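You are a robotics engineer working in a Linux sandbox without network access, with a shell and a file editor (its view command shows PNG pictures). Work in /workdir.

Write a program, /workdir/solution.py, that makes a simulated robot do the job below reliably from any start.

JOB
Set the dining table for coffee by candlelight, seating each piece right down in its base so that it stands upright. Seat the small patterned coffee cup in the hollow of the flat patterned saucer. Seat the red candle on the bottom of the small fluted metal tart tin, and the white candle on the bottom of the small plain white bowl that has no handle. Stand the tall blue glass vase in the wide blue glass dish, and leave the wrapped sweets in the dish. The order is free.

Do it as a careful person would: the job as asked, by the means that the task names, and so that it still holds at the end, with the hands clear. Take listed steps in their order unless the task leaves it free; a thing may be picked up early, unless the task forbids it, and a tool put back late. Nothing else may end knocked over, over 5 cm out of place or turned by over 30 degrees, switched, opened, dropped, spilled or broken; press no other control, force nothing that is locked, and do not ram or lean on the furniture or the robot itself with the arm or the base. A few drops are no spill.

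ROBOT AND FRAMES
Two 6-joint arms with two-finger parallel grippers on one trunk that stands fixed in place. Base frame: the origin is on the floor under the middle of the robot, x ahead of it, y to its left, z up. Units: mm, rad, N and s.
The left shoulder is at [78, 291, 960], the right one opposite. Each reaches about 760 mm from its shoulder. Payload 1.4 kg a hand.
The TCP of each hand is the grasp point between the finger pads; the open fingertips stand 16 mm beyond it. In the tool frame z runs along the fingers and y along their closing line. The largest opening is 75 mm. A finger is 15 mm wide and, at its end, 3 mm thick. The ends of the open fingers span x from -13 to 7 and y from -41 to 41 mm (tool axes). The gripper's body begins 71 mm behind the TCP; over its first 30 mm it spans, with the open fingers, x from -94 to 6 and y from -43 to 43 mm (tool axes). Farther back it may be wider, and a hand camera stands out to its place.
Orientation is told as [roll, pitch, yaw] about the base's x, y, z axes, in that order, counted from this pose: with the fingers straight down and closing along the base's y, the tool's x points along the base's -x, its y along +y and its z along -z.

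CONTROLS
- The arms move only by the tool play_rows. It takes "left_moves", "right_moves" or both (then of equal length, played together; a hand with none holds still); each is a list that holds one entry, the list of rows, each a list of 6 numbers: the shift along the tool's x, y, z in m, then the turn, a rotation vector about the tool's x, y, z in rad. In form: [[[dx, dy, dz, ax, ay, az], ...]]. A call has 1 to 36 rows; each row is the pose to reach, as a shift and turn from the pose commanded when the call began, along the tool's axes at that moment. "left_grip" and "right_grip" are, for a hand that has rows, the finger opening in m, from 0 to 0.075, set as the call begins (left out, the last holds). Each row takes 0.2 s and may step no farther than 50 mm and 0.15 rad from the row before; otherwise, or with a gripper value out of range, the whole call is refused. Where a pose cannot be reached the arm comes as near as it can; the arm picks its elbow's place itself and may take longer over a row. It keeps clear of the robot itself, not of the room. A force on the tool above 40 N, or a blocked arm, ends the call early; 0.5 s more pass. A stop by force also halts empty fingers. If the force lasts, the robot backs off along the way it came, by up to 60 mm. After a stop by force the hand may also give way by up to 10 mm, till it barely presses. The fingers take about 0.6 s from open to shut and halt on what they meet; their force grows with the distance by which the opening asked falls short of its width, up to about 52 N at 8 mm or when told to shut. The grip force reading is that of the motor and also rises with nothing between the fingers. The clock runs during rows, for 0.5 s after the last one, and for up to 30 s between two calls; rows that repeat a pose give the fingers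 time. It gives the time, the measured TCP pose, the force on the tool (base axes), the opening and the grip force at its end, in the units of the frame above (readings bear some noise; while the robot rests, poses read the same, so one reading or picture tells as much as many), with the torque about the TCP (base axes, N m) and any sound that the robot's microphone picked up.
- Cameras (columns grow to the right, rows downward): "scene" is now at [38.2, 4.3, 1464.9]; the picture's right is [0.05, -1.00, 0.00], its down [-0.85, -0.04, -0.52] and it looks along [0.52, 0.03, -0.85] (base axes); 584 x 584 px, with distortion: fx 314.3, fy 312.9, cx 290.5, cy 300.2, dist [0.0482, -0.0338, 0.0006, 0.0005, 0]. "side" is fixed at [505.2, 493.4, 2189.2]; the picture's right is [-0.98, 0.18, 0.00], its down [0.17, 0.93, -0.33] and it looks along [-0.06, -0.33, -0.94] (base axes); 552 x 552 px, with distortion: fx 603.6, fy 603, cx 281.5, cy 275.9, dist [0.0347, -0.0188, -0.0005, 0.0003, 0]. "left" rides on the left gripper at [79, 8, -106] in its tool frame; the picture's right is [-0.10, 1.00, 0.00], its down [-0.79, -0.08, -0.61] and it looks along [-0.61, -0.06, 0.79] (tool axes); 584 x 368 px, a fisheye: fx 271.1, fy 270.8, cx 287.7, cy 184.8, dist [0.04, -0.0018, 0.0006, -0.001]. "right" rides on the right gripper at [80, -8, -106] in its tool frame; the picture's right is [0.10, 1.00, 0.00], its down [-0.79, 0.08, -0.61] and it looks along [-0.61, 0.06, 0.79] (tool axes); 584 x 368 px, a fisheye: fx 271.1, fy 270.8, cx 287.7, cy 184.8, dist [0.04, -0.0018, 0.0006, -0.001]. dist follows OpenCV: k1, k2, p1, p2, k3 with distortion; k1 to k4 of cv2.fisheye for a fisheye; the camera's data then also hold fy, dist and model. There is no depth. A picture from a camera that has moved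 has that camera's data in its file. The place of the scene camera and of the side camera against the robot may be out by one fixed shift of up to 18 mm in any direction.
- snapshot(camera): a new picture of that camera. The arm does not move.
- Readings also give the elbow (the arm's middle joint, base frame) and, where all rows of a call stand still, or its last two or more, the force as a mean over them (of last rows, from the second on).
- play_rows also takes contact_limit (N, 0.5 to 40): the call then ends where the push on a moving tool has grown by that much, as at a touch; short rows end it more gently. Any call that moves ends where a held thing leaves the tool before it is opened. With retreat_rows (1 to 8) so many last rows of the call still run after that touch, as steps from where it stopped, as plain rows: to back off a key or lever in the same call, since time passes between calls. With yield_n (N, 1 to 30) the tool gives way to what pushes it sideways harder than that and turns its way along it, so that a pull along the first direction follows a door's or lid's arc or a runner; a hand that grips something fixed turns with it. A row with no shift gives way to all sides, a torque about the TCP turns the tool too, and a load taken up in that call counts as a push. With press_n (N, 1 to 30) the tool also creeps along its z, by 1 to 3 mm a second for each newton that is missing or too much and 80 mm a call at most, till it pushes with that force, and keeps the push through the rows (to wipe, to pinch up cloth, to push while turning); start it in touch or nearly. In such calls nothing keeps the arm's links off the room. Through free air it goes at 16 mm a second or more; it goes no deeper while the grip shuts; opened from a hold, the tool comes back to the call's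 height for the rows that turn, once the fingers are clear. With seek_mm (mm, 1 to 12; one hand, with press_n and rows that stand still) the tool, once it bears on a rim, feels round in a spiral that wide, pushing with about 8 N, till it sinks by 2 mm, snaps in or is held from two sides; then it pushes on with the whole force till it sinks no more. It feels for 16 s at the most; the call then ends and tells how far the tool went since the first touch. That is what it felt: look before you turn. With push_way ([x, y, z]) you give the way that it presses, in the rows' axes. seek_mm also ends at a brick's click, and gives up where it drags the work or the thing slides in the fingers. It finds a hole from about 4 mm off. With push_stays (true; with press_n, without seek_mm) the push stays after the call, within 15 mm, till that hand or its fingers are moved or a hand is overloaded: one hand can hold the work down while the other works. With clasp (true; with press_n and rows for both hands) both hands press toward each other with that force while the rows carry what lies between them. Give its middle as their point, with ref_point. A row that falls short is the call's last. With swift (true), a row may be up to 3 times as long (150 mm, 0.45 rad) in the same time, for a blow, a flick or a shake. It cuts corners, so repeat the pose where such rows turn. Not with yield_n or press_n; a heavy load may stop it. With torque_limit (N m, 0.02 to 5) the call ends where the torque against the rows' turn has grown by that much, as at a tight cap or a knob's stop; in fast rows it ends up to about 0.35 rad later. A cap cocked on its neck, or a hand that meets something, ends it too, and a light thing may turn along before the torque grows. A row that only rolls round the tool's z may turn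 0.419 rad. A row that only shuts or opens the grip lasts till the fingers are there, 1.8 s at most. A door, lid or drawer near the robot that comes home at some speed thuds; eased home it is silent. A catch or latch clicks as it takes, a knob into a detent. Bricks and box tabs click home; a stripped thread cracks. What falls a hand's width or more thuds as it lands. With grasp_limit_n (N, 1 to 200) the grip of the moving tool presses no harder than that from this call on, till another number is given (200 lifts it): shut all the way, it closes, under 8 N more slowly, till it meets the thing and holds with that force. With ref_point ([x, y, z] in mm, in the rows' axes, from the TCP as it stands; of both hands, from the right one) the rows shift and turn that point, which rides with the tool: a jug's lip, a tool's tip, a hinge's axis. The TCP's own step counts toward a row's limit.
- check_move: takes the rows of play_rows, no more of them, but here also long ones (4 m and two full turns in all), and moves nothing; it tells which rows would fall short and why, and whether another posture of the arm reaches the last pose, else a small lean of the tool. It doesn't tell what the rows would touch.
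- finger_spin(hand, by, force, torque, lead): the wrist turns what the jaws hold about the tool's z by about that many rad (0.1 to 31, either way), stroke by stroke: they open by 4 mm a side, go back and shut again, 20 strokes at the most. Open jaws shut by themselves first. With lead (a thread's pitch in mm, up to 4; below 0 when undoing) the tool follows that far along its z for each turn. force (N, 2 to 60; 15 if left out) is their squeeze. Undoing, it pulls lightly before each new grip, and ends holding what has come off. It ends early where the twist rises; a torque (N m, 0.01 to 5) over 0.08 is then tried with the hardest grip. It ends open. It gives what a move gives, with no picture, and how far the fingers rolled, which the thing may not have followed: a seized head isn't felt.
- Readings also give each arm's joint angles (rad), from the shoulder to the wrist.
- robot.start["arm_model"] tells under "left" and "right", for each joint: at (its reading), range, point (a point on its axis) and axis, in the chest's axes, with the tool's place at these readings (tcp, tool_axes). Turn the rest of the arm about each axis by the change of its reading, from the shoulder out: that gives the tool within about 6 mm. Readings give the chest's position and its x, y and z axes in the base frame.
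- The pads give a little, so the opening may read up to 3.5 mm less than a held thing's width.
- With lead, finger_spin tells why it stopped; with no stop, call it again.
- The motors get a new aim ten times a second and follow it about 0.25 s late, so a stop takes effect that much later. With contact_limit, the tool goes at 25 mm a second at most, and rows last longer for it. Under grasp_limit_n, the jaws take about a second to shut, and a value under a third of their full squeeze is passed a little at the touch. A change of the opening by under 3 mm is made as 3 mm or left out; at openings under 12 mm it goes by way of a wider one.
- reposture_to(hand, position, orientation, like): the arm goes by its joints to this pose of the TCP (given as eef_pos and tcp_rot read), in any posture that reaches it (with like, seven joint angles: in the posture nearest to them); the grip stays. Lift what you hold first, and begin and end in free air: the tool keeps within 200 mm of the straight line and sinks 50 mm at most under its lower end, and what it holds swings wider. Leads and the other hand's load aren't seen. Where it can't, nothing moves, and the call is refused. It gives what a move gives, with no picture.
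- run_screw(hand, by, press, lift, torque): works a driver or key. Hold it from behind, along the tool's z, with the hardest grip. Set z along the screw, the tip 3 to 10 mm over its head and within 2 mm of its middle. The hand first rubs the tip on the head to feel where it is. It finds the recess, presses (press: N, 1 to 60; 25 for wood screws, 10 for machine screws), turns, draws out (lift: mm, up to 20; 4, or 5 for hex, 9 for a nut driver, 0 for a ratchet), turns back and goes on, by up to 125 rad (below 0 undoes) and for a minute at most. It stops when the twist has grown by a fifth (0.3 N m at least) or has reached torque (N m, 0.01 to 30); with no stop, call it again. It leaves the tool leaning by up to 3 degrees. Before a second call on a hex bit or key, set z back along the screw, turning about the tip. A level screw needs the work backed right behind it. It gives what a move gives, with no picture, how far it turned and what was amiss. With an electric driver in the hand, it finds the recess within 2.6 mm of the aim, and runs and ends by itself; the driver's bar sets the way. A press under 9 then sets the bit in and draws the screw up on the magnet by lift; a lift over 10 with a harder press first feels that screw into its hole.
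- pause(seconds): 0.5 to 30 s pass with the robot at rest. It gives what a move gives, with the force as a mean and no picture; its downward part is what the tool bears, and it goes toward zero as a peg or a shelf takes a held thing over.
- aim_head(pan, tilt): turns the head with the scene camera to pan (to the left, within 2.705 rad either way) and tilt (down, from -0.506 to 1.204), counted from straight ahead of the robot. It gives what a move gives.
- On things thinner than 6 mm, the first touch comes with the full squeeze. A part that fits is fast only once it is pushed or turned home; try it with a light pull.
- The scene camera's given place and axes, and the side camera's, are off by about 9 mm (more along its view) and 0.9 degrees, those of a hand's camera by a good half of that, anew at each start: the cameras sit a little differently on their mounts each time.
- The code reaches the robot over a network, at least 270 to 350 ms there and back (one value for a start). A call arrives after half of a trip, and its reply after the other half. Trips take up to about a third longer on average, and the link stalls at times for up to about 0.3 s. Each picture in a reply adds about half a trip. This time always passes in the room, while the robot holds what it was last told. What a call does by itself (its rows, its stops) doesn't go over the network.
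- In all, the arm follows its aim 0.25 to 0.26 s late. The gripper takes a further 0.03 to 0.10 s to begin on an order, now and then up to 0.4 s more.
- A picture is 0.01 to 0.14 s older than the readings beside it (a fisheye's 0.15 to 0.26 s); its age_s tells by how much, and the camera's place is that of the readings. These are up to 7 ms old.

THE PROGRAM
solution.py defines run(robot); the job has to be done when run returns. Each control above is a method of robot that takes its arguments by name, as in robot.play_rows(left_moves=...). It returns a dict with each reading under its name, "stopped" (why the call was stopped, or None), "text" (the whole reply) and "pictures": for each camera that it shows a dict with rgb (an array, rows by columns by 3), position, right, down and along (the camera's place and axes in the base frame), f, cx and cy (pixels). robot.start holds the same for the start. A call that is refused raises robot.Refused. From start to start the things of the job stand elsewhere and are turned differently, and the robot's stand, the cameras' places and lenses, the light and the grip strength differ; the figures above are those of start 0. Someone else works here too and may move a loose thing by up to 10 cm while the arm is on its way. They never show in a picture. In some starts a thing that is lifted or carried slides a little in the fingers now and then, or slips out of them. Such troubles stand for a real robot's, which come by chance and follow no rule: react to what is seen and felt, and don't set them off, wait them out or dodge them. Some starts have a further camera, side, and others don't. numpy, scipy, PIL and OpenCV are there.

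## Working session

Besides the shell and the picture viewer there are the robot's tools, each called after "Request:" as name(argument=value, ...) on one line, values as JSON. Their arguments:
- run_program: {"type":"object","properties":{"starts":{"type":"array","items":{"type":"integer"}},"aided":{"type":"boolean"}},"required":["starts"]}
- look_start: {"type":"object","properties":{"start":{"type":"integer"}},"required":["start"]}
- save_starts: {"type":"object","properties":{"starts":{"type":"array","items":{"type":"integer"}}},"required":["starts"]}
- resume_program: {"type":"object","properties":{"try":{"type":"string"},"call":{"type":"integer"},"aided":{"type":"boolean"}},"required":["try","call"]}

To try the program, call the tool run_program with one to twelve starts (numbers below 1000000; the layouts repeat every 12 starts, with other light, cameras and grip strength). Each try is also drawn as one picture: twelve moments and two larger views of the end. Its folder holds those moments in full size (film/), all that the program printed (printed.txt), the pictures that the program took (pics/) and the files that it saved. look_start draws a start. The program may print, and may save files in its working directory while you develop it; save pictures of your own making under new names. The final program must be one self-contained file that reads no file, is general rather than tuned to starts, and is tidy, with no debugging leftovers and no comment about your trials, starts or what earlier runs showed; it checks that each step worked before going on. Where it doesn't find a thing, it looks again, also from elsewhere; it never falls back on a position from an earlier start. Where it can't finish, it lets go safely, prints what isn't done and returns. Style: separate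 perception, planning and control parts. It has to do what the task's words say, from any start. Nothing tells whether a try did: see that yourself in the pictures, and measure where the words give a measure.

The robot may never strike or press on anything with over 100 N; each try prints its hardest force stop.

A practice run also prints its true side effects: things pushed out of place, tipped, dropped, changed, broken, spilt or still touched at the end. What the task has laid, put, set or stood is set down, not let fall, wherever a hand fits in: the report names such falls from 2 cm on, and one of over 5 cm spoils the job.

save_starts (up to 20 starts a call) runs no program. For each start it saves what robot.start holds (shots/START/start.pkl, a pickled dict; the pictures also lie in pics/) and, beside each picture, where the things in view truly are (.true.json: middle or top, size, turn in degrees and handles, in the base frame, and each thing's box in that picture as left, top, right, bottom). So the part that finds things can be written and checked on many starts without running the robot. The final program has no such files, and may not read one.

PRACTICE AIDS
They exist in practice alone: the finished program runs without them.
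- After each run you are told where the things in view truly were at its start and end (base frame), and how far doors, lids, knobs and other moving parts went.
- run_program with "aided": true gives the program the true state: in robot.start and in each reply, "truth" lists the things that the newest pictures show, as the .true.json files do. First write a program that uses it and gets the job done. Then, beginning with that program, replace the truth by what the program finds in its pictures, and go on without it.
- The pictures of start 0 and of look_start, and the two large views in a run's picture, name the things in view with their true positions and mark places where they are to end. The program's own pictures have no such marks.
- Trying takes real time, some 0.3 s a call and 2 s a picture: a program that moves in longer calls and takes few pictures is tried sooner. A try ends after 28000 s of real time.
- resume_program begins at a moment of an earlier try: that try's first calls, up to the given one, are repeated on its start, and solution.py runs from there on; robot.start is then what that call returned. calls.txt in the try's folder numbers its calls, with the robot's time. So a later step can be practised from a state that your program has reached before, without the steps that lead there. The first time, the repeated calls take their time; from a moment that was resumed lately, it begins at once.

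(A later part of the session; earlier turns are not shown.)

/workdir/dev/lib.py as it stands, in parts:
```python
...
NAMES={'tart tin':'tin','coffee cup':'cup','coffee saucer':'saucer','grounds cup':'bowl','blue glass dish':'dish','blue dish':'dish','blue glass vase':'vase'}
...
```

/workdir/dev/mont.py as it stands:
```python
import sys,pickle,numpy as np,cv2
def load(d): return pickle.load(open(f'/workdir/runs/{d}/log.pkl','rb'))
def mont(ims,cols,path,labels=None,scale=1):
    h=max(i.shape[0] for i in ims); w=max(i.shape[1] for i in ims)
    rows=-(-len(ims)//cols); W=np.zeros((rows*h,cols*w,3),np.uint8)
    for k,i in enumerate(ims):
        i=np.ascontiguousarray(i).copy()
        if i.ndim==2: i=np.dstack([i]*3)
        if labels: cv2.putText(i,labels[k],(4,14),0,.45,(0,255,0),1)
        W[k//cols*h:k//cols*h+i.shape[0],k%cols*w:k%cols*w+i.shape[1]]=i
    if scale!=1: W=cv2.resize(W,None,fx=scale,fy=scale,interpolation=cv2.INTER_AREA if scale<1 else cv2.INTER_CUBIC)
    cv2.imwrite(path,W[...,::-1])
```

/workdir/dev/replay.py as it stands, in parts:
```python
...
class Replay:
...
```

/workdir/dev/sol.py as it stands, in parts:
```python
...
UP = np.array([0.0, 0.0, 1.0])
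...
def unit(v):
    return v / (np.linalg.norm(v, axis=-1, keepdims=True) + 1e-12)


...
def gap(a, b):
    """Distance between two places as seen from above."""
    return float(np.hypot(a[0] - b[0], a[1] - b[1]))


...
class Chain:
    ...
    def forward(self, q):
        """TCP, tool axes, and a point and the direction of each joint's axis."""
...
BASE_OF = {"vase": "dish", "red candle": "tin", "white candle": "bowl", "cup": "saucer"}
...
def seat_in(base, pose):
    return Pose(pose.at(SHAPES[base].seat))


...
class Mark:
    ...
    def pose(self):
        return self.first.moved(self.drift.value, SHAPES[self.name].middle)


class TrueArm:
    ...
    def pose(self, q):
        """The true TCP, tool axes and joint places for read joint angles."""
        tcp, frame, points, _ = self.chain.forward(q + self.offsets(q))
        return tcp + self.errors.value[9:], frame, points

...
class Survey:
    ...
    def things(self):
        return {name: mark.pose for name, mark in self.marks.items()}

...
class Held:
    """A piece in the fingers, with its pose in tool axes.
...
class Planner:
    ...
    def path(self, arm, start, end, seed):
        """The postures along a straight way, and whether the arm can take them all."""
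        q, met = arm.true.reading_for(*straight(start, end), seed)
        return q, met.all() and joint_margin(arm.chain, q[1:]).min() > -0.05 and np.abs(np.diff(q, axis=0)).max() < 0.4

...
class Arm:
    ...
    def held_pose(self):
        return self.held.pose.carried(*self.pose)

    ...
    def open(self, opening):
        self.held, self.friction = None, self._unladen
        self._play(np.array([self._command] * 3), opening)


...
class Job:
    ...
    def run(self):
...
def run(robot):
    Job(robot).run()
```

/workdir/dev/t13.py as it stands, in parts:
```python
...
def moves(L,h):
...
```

View /workdir/view/a.png

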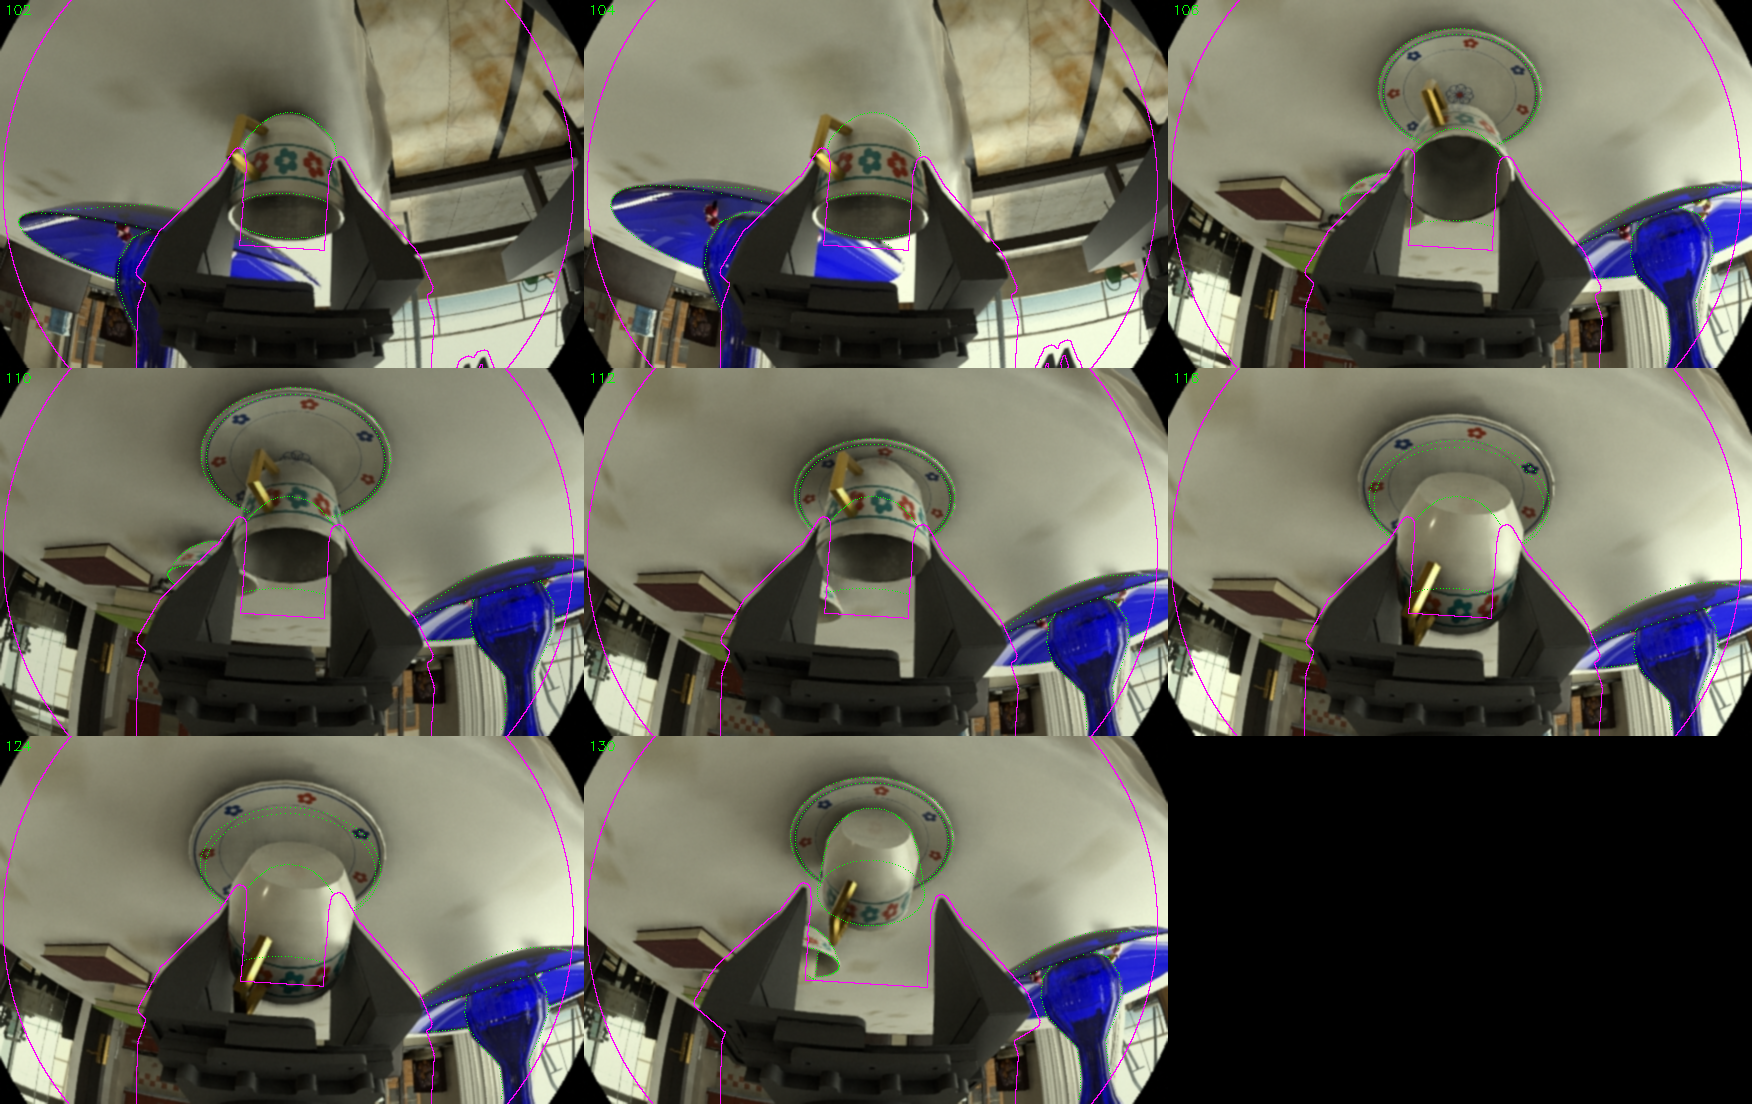

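```bash
cd /workdir/dev; export OMP_NUM_THREADS=1; python3 replay.py 016_start91 70 118 72 74 76 79 82 88 | cut -c1-165 | sed 's/look //; s/held//' | head -60
```

```text
70 r bs [ 521.6 -435.3  815.6] l0.6 in[20.8  0.  26.3] | TRUE  candle [538, -424, 839] t0
71 r  to[ 517. -434.  877.] err[-0.7  0.  -1.6] w38.6 F[-1.  0. -3.]
72 r bs [ 521.  -435.2  841.3] l0.6 in[20.8  0.  26.3] | TRUE  candle [537, -424, 864] t0
73 r  to[ 702. -216.  909.] err[-0.3 -2.8  0.6] w38.6 F[-16.  -2.  -4.]
74 r Db bowl[ 707.5 -214.4  816.1] [ 703.7 -215.9  876.8] l0.6 in[20.8  0.  26.3] | TRUE  candle [714, -206, 903] t1
75 r  to[ 703. -215.  868.] err[ 0.3 -2.6 -6.4] w38.2 F[-7. -0. -1.]
76 r  to[ 703. -215.  868.] err[-0.8  1.7 -6.2] w38.2 F[ 1. -2. -2.]
77 r  to[ 703. -215.  868.] err[0.4 0.4 3.2] w38.2 F[11.  1. -1.]
78 r Db [ 709.6 -214.5  839.1] l0.7 in[20.8  0.  26.3] | TRUE  candle [720, -205, 863] t1
79 r  to[ 703. -215.  868.] err[-4.3  0.1 -4.5] w38.2 F[ 9.  2. -1.]
80 r  to[ 703. -215.  868.] err[3.1 0.1 6.6] w38.2 F[-13.  -2.  -2.]
81 r  to[ 703. -215.  868.] err[-1.2 -0.4 -1.8] w38.2 F[6. 0. 1.]
82 r Db [ 706.8 -214.7  833.8] l0.2 in[20.8  0.  26.3] | TRUE  candle [717, -205, 858] t0
83 r T to[ 703. -215.  852.] err[5.  0.3 7.3] w38.0 F[1. 0. 2.]
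84 r Db [ 714.2 -214.   827.1] l1.7 in[20.8  0.  26.3] | TRUE  candle [724, -204, 849] t4 nds cup [721, -204, 834] t0
85 r  to[ 703. -215.  868.] err[2.5 0.2 4.8] w38.0 F[ 6.  1. -2.]
86 r  to[ 703. -215.  868.] err[-0.4  0.   2.8] w38.0 F[-6. -1. -0.]
87 r  to[ 703. -215.  868.] err[3.  0.5 2.9] w38.0 F[3. 1. 2.]
88 r Db [ 710.7 -213.6  837.6] l0.8 in[20.8  0.  26.3] | TRUE  candle [721, -204, 859] t3 nds cup [721, -204, 835] t0
89 r  to[ 703. -215.  868.] err[-1.2 -0.  -0.3] w38.0 F[0. 0. 1.]
90 r Db [ 706.2 -214.8  834.5] l0.4 in[20.8  0.  26.3] | TRUE  candle [717, -205, 856] t2
91 r T to[ 703. -215.  852.] err[4.8 0.4 7.8] w38.0 F[11.  2.  3.]
92 r Db [ 713.6 -214.1  826.8] l1.4 in[20.8  0.  26.3] | TRUE  candle [723, -204, 849] t3 nds cup [721, -204, 834] t0
93 r  to[ 703. -215.  868.] err[ 0.1 -0.2  2.5] w38.0 F[-1.  0. -3.]
94 r Db [ 707.4 -214.8  835.7] l0.1 in[20.8  0.  26.3] | TRUE  candle [718, -205, 857] t2 nds cup [721, -204, 835] t0
95 r T to[ 703. -215.  852.] err[ 2.3  0.3 10.3] w37.8 F[ 0. -0.  2.]
96 r Db [ 711.4 -214.   831.3] l1.0 in[20.8  0.  26.3] | TRUE  candle [721, -204, 849] t4 nds cup [721, -204, 834] t0
97 r  to[ 703. -215.  868.] err[ 0.1 -0.1  5.8] w37.8 F[-5. -1. -2.]
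98 r  to[ 703. -215.  868.] err[ 0.8 -0.7  1.6] w37.8 F[-11.  -1.   0.]
99 r Db [ 708.  -214.2  835.3] l0.1 in[20.8  0.  26.3] | TRUE  candle [719, -205, 853] t3 nds cup [721, -204, 835] t0
100 r T to[ 703. -215.  852.] err[ 6.4  0.4 11.2] w38.0 F[7. 0. 4.]
101 r Db [ 715.6 -213.4  830.8] l1.9 in[20.8  0.  26.3] | TRUE  candle [724, -204, 849] t3 nds cup [721, -204, 834] t0
102 r  to[ 703. -215.  868.] err[0.7 0.5 4.9] w38.0 F[-10.  -2.  -2.]
103 r  to[ 703. -215.  868.] err[0.5 0.2 1.3] w38.0 F[-11.  -1.  -0.]
104 r Db [ 708.  -214.4  835.3] l0.2 in[20.8  0.  26.3] | TRUE  candle [718, -205, 853] t1 nds cup [721, -204, 835] t0
white candle: it does not settle in its place
105 r  to[ 636. -182.  877.] err[-2.1 -0.4 -2. ] w38.0 F[-8. -2. -0.]
106 r Dbv [ 638.4 -182.3  834.9] l0.3 in[26.3  0.  31.5] | TRUE  candle [651, -174, 859] t1
107 r  to[ 636. -182.  867.] err[-2.3 -0.8 -1.6] w38.0 F[-8. -1. -0.]
108 r Dbv [ 637.  -181.7  823.6] l0.7 in[26.3  0.  31.5] | TRUE  candle [650, -173, 848] t0
109 r T to[ 636. -182.  851.] err[1.1 0.7 4.2] w38.0 F[ 0. -0.  3.]
110 r Dbv [ 641.6 -179.7  813.7] l0.4 in[26.3  0.  31.5] | TRUE  candle [654, -170, 839] t1
113 r  to[ 629. -185.  900.] err[-0.3 -1.  -0. ] w50.9 F[ 6.  2. -2.]
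114 r Dbvw whit[ 640.8 -180.   816.1] | TRUE  candle [655, -170, 839] t0
115 r  to[ 604. -195.  936.] err[1.4 1.  2.9] w50.9 F[ 9.  2. -0.]
116 r Dbvw whit[ 640.9 -180.   816.1] 
118 r  to[ 240. -480. 1030.] err[ 0.4  0.3 -0.9] w75.0 F[-3.  5. -4.]
end
```

View /workdir/view/a.png

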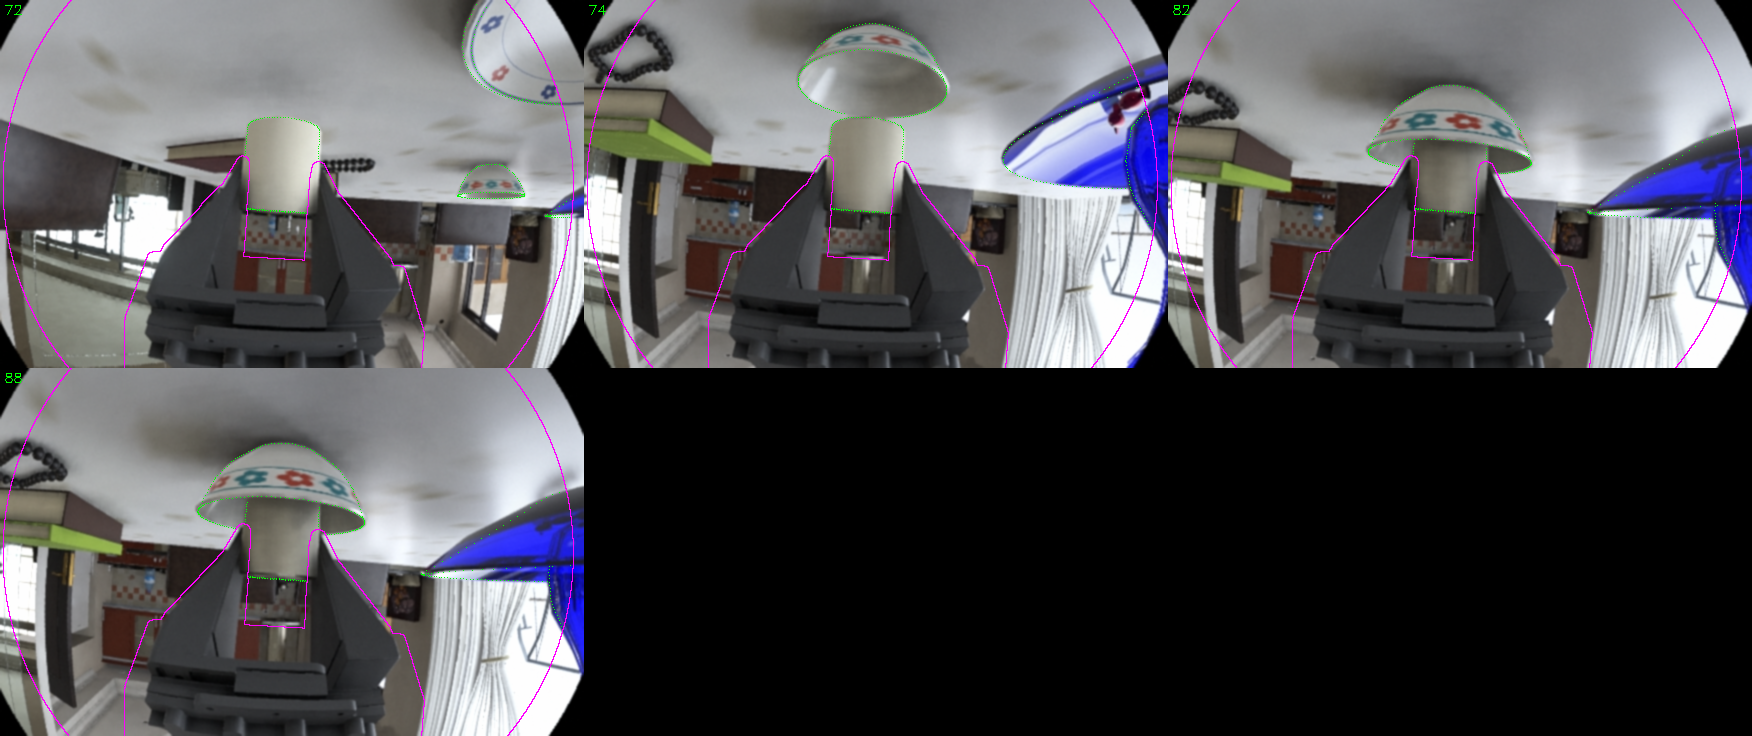

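```bash
cd /workdir/dev; export OMP_NUM_THREADS=1; cat > t33.py <<'EOF'
"""dumps, for the runs of one batch, every picture of a held piece and every move with one"""
from replay import *
import sol,copy,io,contextlib
out=[];moves=[]
def true_of(L,i,name):
    for x in L[i][2].get('truth') or []:
        nm=NAMES.get(x['name']) or (('red candle' if x['centre'][1]>60 else 'white candle') if x['name']=='votive candle' else None)
        if nm==name and 'centre' in x:
            c=np.array(x['centre'],float)
            if nm=='cup': a=np.radians(x['yaw']); c[:2]-=10*np.array([np.cos(a),np.sin(a)])
            return c,x.get('tilt')
for d in sorted(glob.glob('/workdir/runs/%s_*'%sys.argv[1])):
    d=os.path.basename(d); L=load(d); R=Replay(L); job=Job(R); oo=sol.Held.observe; ids={}
    def obs(h,p,tcp,frame,others):
        arm=[a for a in job.arms.values() if a.held is h][0]
        rec=dict(run=d,i=R.i,hold=ids.setdefault(h,R.i),name=h.name,data={k:v for k,v in p._data.items()},eye=p.eye,frame=p.frame,blocked=p.blocked.copy(),tcp=tcp,tool=frame,others={n:(o.foot,o.axis) for n,o in others.items()},taken=(h._taken.foot,h._taken.axis),true=true_of(L,R.i,h.name),read=arm.chain.forward(arm.q)[:2],width=arm.width)
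        oo(h,p,tcp,frame,others); rec['pose']=(h.pose.foot,h.pose.axis); out.append(rec)
    sol.Held.observe=obs
    for a in job.arms.values():
        def wrap(a):
            f=a.follow
            def follow(path,pace,touching=False):
                g=a.true.pose(path[-1])[0]; s=a.pose[0]; h=a.held; f(path,pace,touching)
                if h:
                    b=BASE_OF[h.name]; bp=job.survey.things.get(b)
                    moves.append(dict(run=d,i=R.i,name=h.name,touch=touching,pace=pace,start=s,goal=g,end=a.pose[0],frame=a.pose[1],q=a.q,pivot=a.chain.pivot,true=true_of(L,R.i,h.name),base=true_of(L,R.i,b),est=a.held_pose.foot,seat=bp and seat_in(b,bp).foot))
            a.follow=follow
        wrap(a)
    try:
        with contextlib.redirect_stdout(io.StringIO()): job.run()
    except End as e: print(d,e)
    sol.Held.observe=oo
pickle.dump(out,open('/workdir/dev/hold_%s.pkl'%sys.argv[1],'wb')); pickle.dump(moves,open('/workdir/dev/move_%s.pkl'%sys.argv[1],'wb'))
print(len(out),len(moves))
EOF
rm -f h1.pkl h2.pkl held.pkl held9.pkl; df -h /workdir | tail -1; (SRC=src_b13 python3 t33.py 013 > /tmp/a.txt 2>&1 &); sleep 3; SRC=src_b16 timeout 570 python3 t33.py 016; cat /tmp/a.txt
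```

```text
/dev/vda        252G  6.6G   75G   9% /
016_start87 end
295 297
253 233
```

```bash
cd /workdir/dev; export OMP_NUM_THREADS=1; ls -la hold_* move_*; cat > t34.py <<'EOF'
from lib import *
M=[m for b in ('013','016') for m in pickle.load(open(f'move_{b}.pkl','rb'))]
rows=[]
for k,m in enumerate(M):
    if m['touch'] and m['seat'] is not None and gap(m['est'],m['seat'])<30:
        first=not any(p['run']==m['run'] and p['name']==m['name'] and p['touch'] and m['i']-p['i']<14 for p in M[max(0,k-12):k])
        ahead=unit(np.cross(m['frame'][:,1],UP)); slant=np.degrees(np.arccos(-m['frame'][2,2])); e=m['end']-m['goal']
        to=(m['true'][0]-m['base'][0])@ahead if m['true'] and m['base'] else np.nan
        rows.append((m['name'],first,slant,e@ahead,e[2],gap(m['est'],m['seat']),m['est'][2]-m['seat'][2],to,m['run'],m['i']))
for n in BASE_OF:
    r=[x for x in rows if x[0]==n]; f=sorted((x for x in r if x[1]),key=lambda x:x[2]); print(n,len(f),'first of',len(r))
    print('  '+' | '.join('s%.0f a%.1f z%.1f o%.1f h%.1f T%.0f'%x[2:8] for x in f))
print('hover moves: z error of the first move down')
for n in BASE_OF:
    z=[(round((m['end']-m['goal'])[2],1),m['run'][4:],m['i']) for m in M if m['name']==n and not m['touch'] and m['pace']==9 and m['start'][2]-m['goal'][2]>12]
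    print(n,len(z),[float(v[0]) for v in sorted(z)[:3]],[(float(a),b,c) for a,b,c in sorted(z)[-5:]])
EOF
python3 t34.py
```

```text
-rw-r--r-- 1 agent agent 217984894 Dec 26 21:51 hold_013.pkl
-rw-r--r-- 1 agent agent 254173817 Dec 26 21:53 hold_016.pkl
-rw-r--r-- 1 agent agent    146056 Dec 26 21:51 move_013.pkl
-rw-r--r-- 1 agent agent    185803 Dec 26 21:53 move_016.pkl
vase 23 first of 25
  s86 a-0.3 z1.4 o1.8 h-4.6 T7 | s86 a0.9 z6.6 o3.6 h0.6 T0 | s86 a1.4 z6.7 o4.5 h0.7 T2 | s86 a1.0 z8.0 o4.9 h2.0 T6 | s86 a0.9 z2.4 o3.4 h-3.6 T-4 | s86 a0.3 z8.1 o2.8 h2.2 T0 | s86 a1.5 z5.3 o4.2 h-0.7 T5 | s86 a0.9 z5.4 o3.4 h-0.6 T2 | s86 a0.8 z8.2 o3.9 h2.3 T3 | s86 a1.2 z9.3 o5.6 h3.4 T3 | s86 a1.4 z8.1 o4.6 h2.1 T5 | s86 a2.1 z8.4 o6.0 h2.4 T5 | s86 a1.8 z8.8 o5.8 h2.8 T3 | s86 a1.2 z6.3 o4.1 h0.3 T5 | s86 a1.2 z9.1 o4.7 h3.2 T2 | s86 a2.5 z9.9 o7.1 h3.9 T5 | s86 a1.4 z8.9 o5.4 h2.9 T2 | s86 a1.1 z8.4 o4.9 h2.4 T2 | s86 a1.2 z7.6 o5.3 h1.6 T4 | s86 a1.6 z8.8 o5.4 h2.9 T1 | s87 a1.6 z7.5 o5.0 h1.5 T5 | s87 a2.3 z9.3 o6.2 h3.3 T2 | s87 a2.1 z8.5 o5.6 h2.5 T3
red candle 23 first of 23
  s21 a-1.1 z5.7 o1.2 h-0.4 T-1 | s21 a1.3 z5.6 o1.3 h-0.4 T-0 | s21 a0.9 z6.1 o1.2 h0.1 T0 | s22 a0.3 z5.8 o0.6 h-0.2 T0 | s22 a0.8 z5.2 o1.1 h-0.8 T1 | s22 a-0.5 z5.3 o0.6 h-0.7 T-1 | s22 a0.1 z5.5 o0.5 h-0.5 T0 | s22 a-0.1 z8.4 o0.1 h2.4 T-2 | s22 a1.9 z5.7 o2.2 h-0.3 T1 | s22 a0.6 z5.9 o0.7 h-0.1 T-1 | s22 a0.6 z5.9 o1.3 h-0.1 T0 | s22 a1.2 z5.8 o1.6 h-0.2 T0 | s22 a0.1 z6.3 o1.6 h0.3 T-1 | s22 a0.4 z5.7 o0.6 h-0.3 T0 | s22 a1.6 z4.9 o2.0 h-1.1 T1 | s22 a0.2 z6.0 o0.3 h-0.0 T-1 | s22 a0.4 z5.7 o0.7 h-0.3 T0 | s22 a1.7 z5.9 o1.8 h-0.1 T1 | s22 a0.3 z5.6 o0.8 h-0.4 T0 | s22 a-0.5 z5.7 o0.6 h-0.4 T-1 | s22 a-0.1 z5.9 o0.6 h-0.1 T-1 | s22 a1.1 z5.6 o1.6 h-0.3 T1 | s23 a-0.1 z5.0 o0.3 h-1.0 T-1
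white candle 24 first of 30
  s30 a-0.5 z4.3 o1.0 h-1.7 T-1 | s30 a0.3 z5.2 o0.5 h-0.7 T-0 | s30 a1.1 z5.4 o1.3 h-0.6 T0 | s30 a1.6 z5.0 o1.8 h-1.0 T1 | s36 a3.2 z5.3 o3.4 h-0.6 T2 | s36 a2.3 z4.9 o2.6 h-1.0 T1 | s36 a1.8 z3.7 o2.0 h-2.3 T-1 | s36 a3.1 z7.5 o3.6 h1.7 T2 | s36 a3.1 z4.6 o3.6 h-1.3 T1 | s36 a1.1 z5.4 o1.3 h-0.5 T0 | s36 a1.5 z5.6 o2.0 h-0.3 T0 | s37 a2.9 z5.1 o3.7 h-0.8 T2 | s37 a3.1 z5.2 o3.9 h-0.8 T2 | s43 a2.1 z4.7 o2.5 h-1.3 T0 | s47 a1.7 z5.3 o2.3 h-0.6 T1 | s48 a5.0 z7.3 o5.9 h1.5 T3 | s53 a0.3 z3.4 o0.3 h-2.6 T-5 | s56 a0.1 z4.6 o0.2 h-1.4 T-1 | s57 a0.2 z5.4 o0.5 h-0.5 T0 | s57 a1.2 z5.4 o1.4 h-0.5 T-1 | s57 a1.0 z5.5 o1.8 h-0.4 T-0 | s58 a4.3 z9.0 o5.5 h3.3 T5 | s60 a1.2 z5.4 o1.7 h-0.5 T-0 | s60 a1.6 z4.9 o2.1 h-1.1 T4
cup 24 first of 25
  s1 a0.1 z7.6 o0.2 h1.6 T1 | s16 a0.4 z5.4 o1.0 h-0.6 T1 | s20 a-11.3 z2.8 o12.2 h-3.2 T-13 | s21 a0.8 z5.8 o0.8 h-0.2 T0 | s22 a-0.0 z5.3 o1.0 h-0.7 T-0 | s22 a0.4 z5.4 o1.7 h-0.6 T1 | s22 a0.5 z6.0 o1.5 h0.0 T0 | s22 a2.2 z5.3 o2.6 h-0.7 T2 | s22 a-0.8 z5.0 o1.1 h-1.0 T-2 | s22 a0.9 z4.9 o1.1 h-1.1 T1 | s22 a1.1 z5.4 o2.1 h-0.6 T-1 | s22 a0.6 z4.6 o0.7 h-1.4 T1 | s22 a1.1 z5.6 o1.3 h-0.4 T1 | s22 a0.5 z5.9 o0.7 h-0.1 T-1 | s22 a0.5 z5.4 o0.8 h-0.6 T-0 | s22 a0.5 z6.1 o0.6 h0.1 T-0 | s22 a1.1 z5.9 o1.8 h-0.1 T0 | s22 a1.4 z5.2 o1.7 h-0.8 T1 | s22 a1.7 z5.7 o1.9 h-0.3 T1 | s22 a0.9 z6.2 o1.2 h0.2 T1 | s22 a1.3 z5.8 o1.8 h-0.2 T2 | s23 a1.2 z5.8 o1.8 h-0.2 T2 | s23 a0.5 z5.6 o0.9 h-0.4 T0 | s51 a3.9 z5.1 o4.6 h-0.8 T3
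hover moves: z error of the first move down
vase 14 [-4.7, -3.8, -3.5] [(-0.4, 'start53', 25), (-0.1, 'start85', 26), (0.2, 'start58', 25), (1.3, 'start84', 25), (1.3, 'start88', 29)]
red candle 24 [-3.2, -2.9, -2.8] [(1.5, 'start87', 56), (1.6, 'start53', 49), (1.7, 'start92', 51), (4.2, 'start93', 85), (6.2, 'start66', 50)]
white candle 27 [-8.2, -6.4, -5.1] [(1.5, 'start63', 105), (2.7, 'start87', 107), (2.8, 'start84', 74), (3.7, 'start85', 75), (4.0, 'start66', 81)]
cup 28 [-7.6, -4.8, -4.7] [(2.6, 'start61', 102), (2.7, 'start48', 133), (14.8, 'start84', 109), (15.4, 'start84', 108), (17.0, 'start84', 107)]
```

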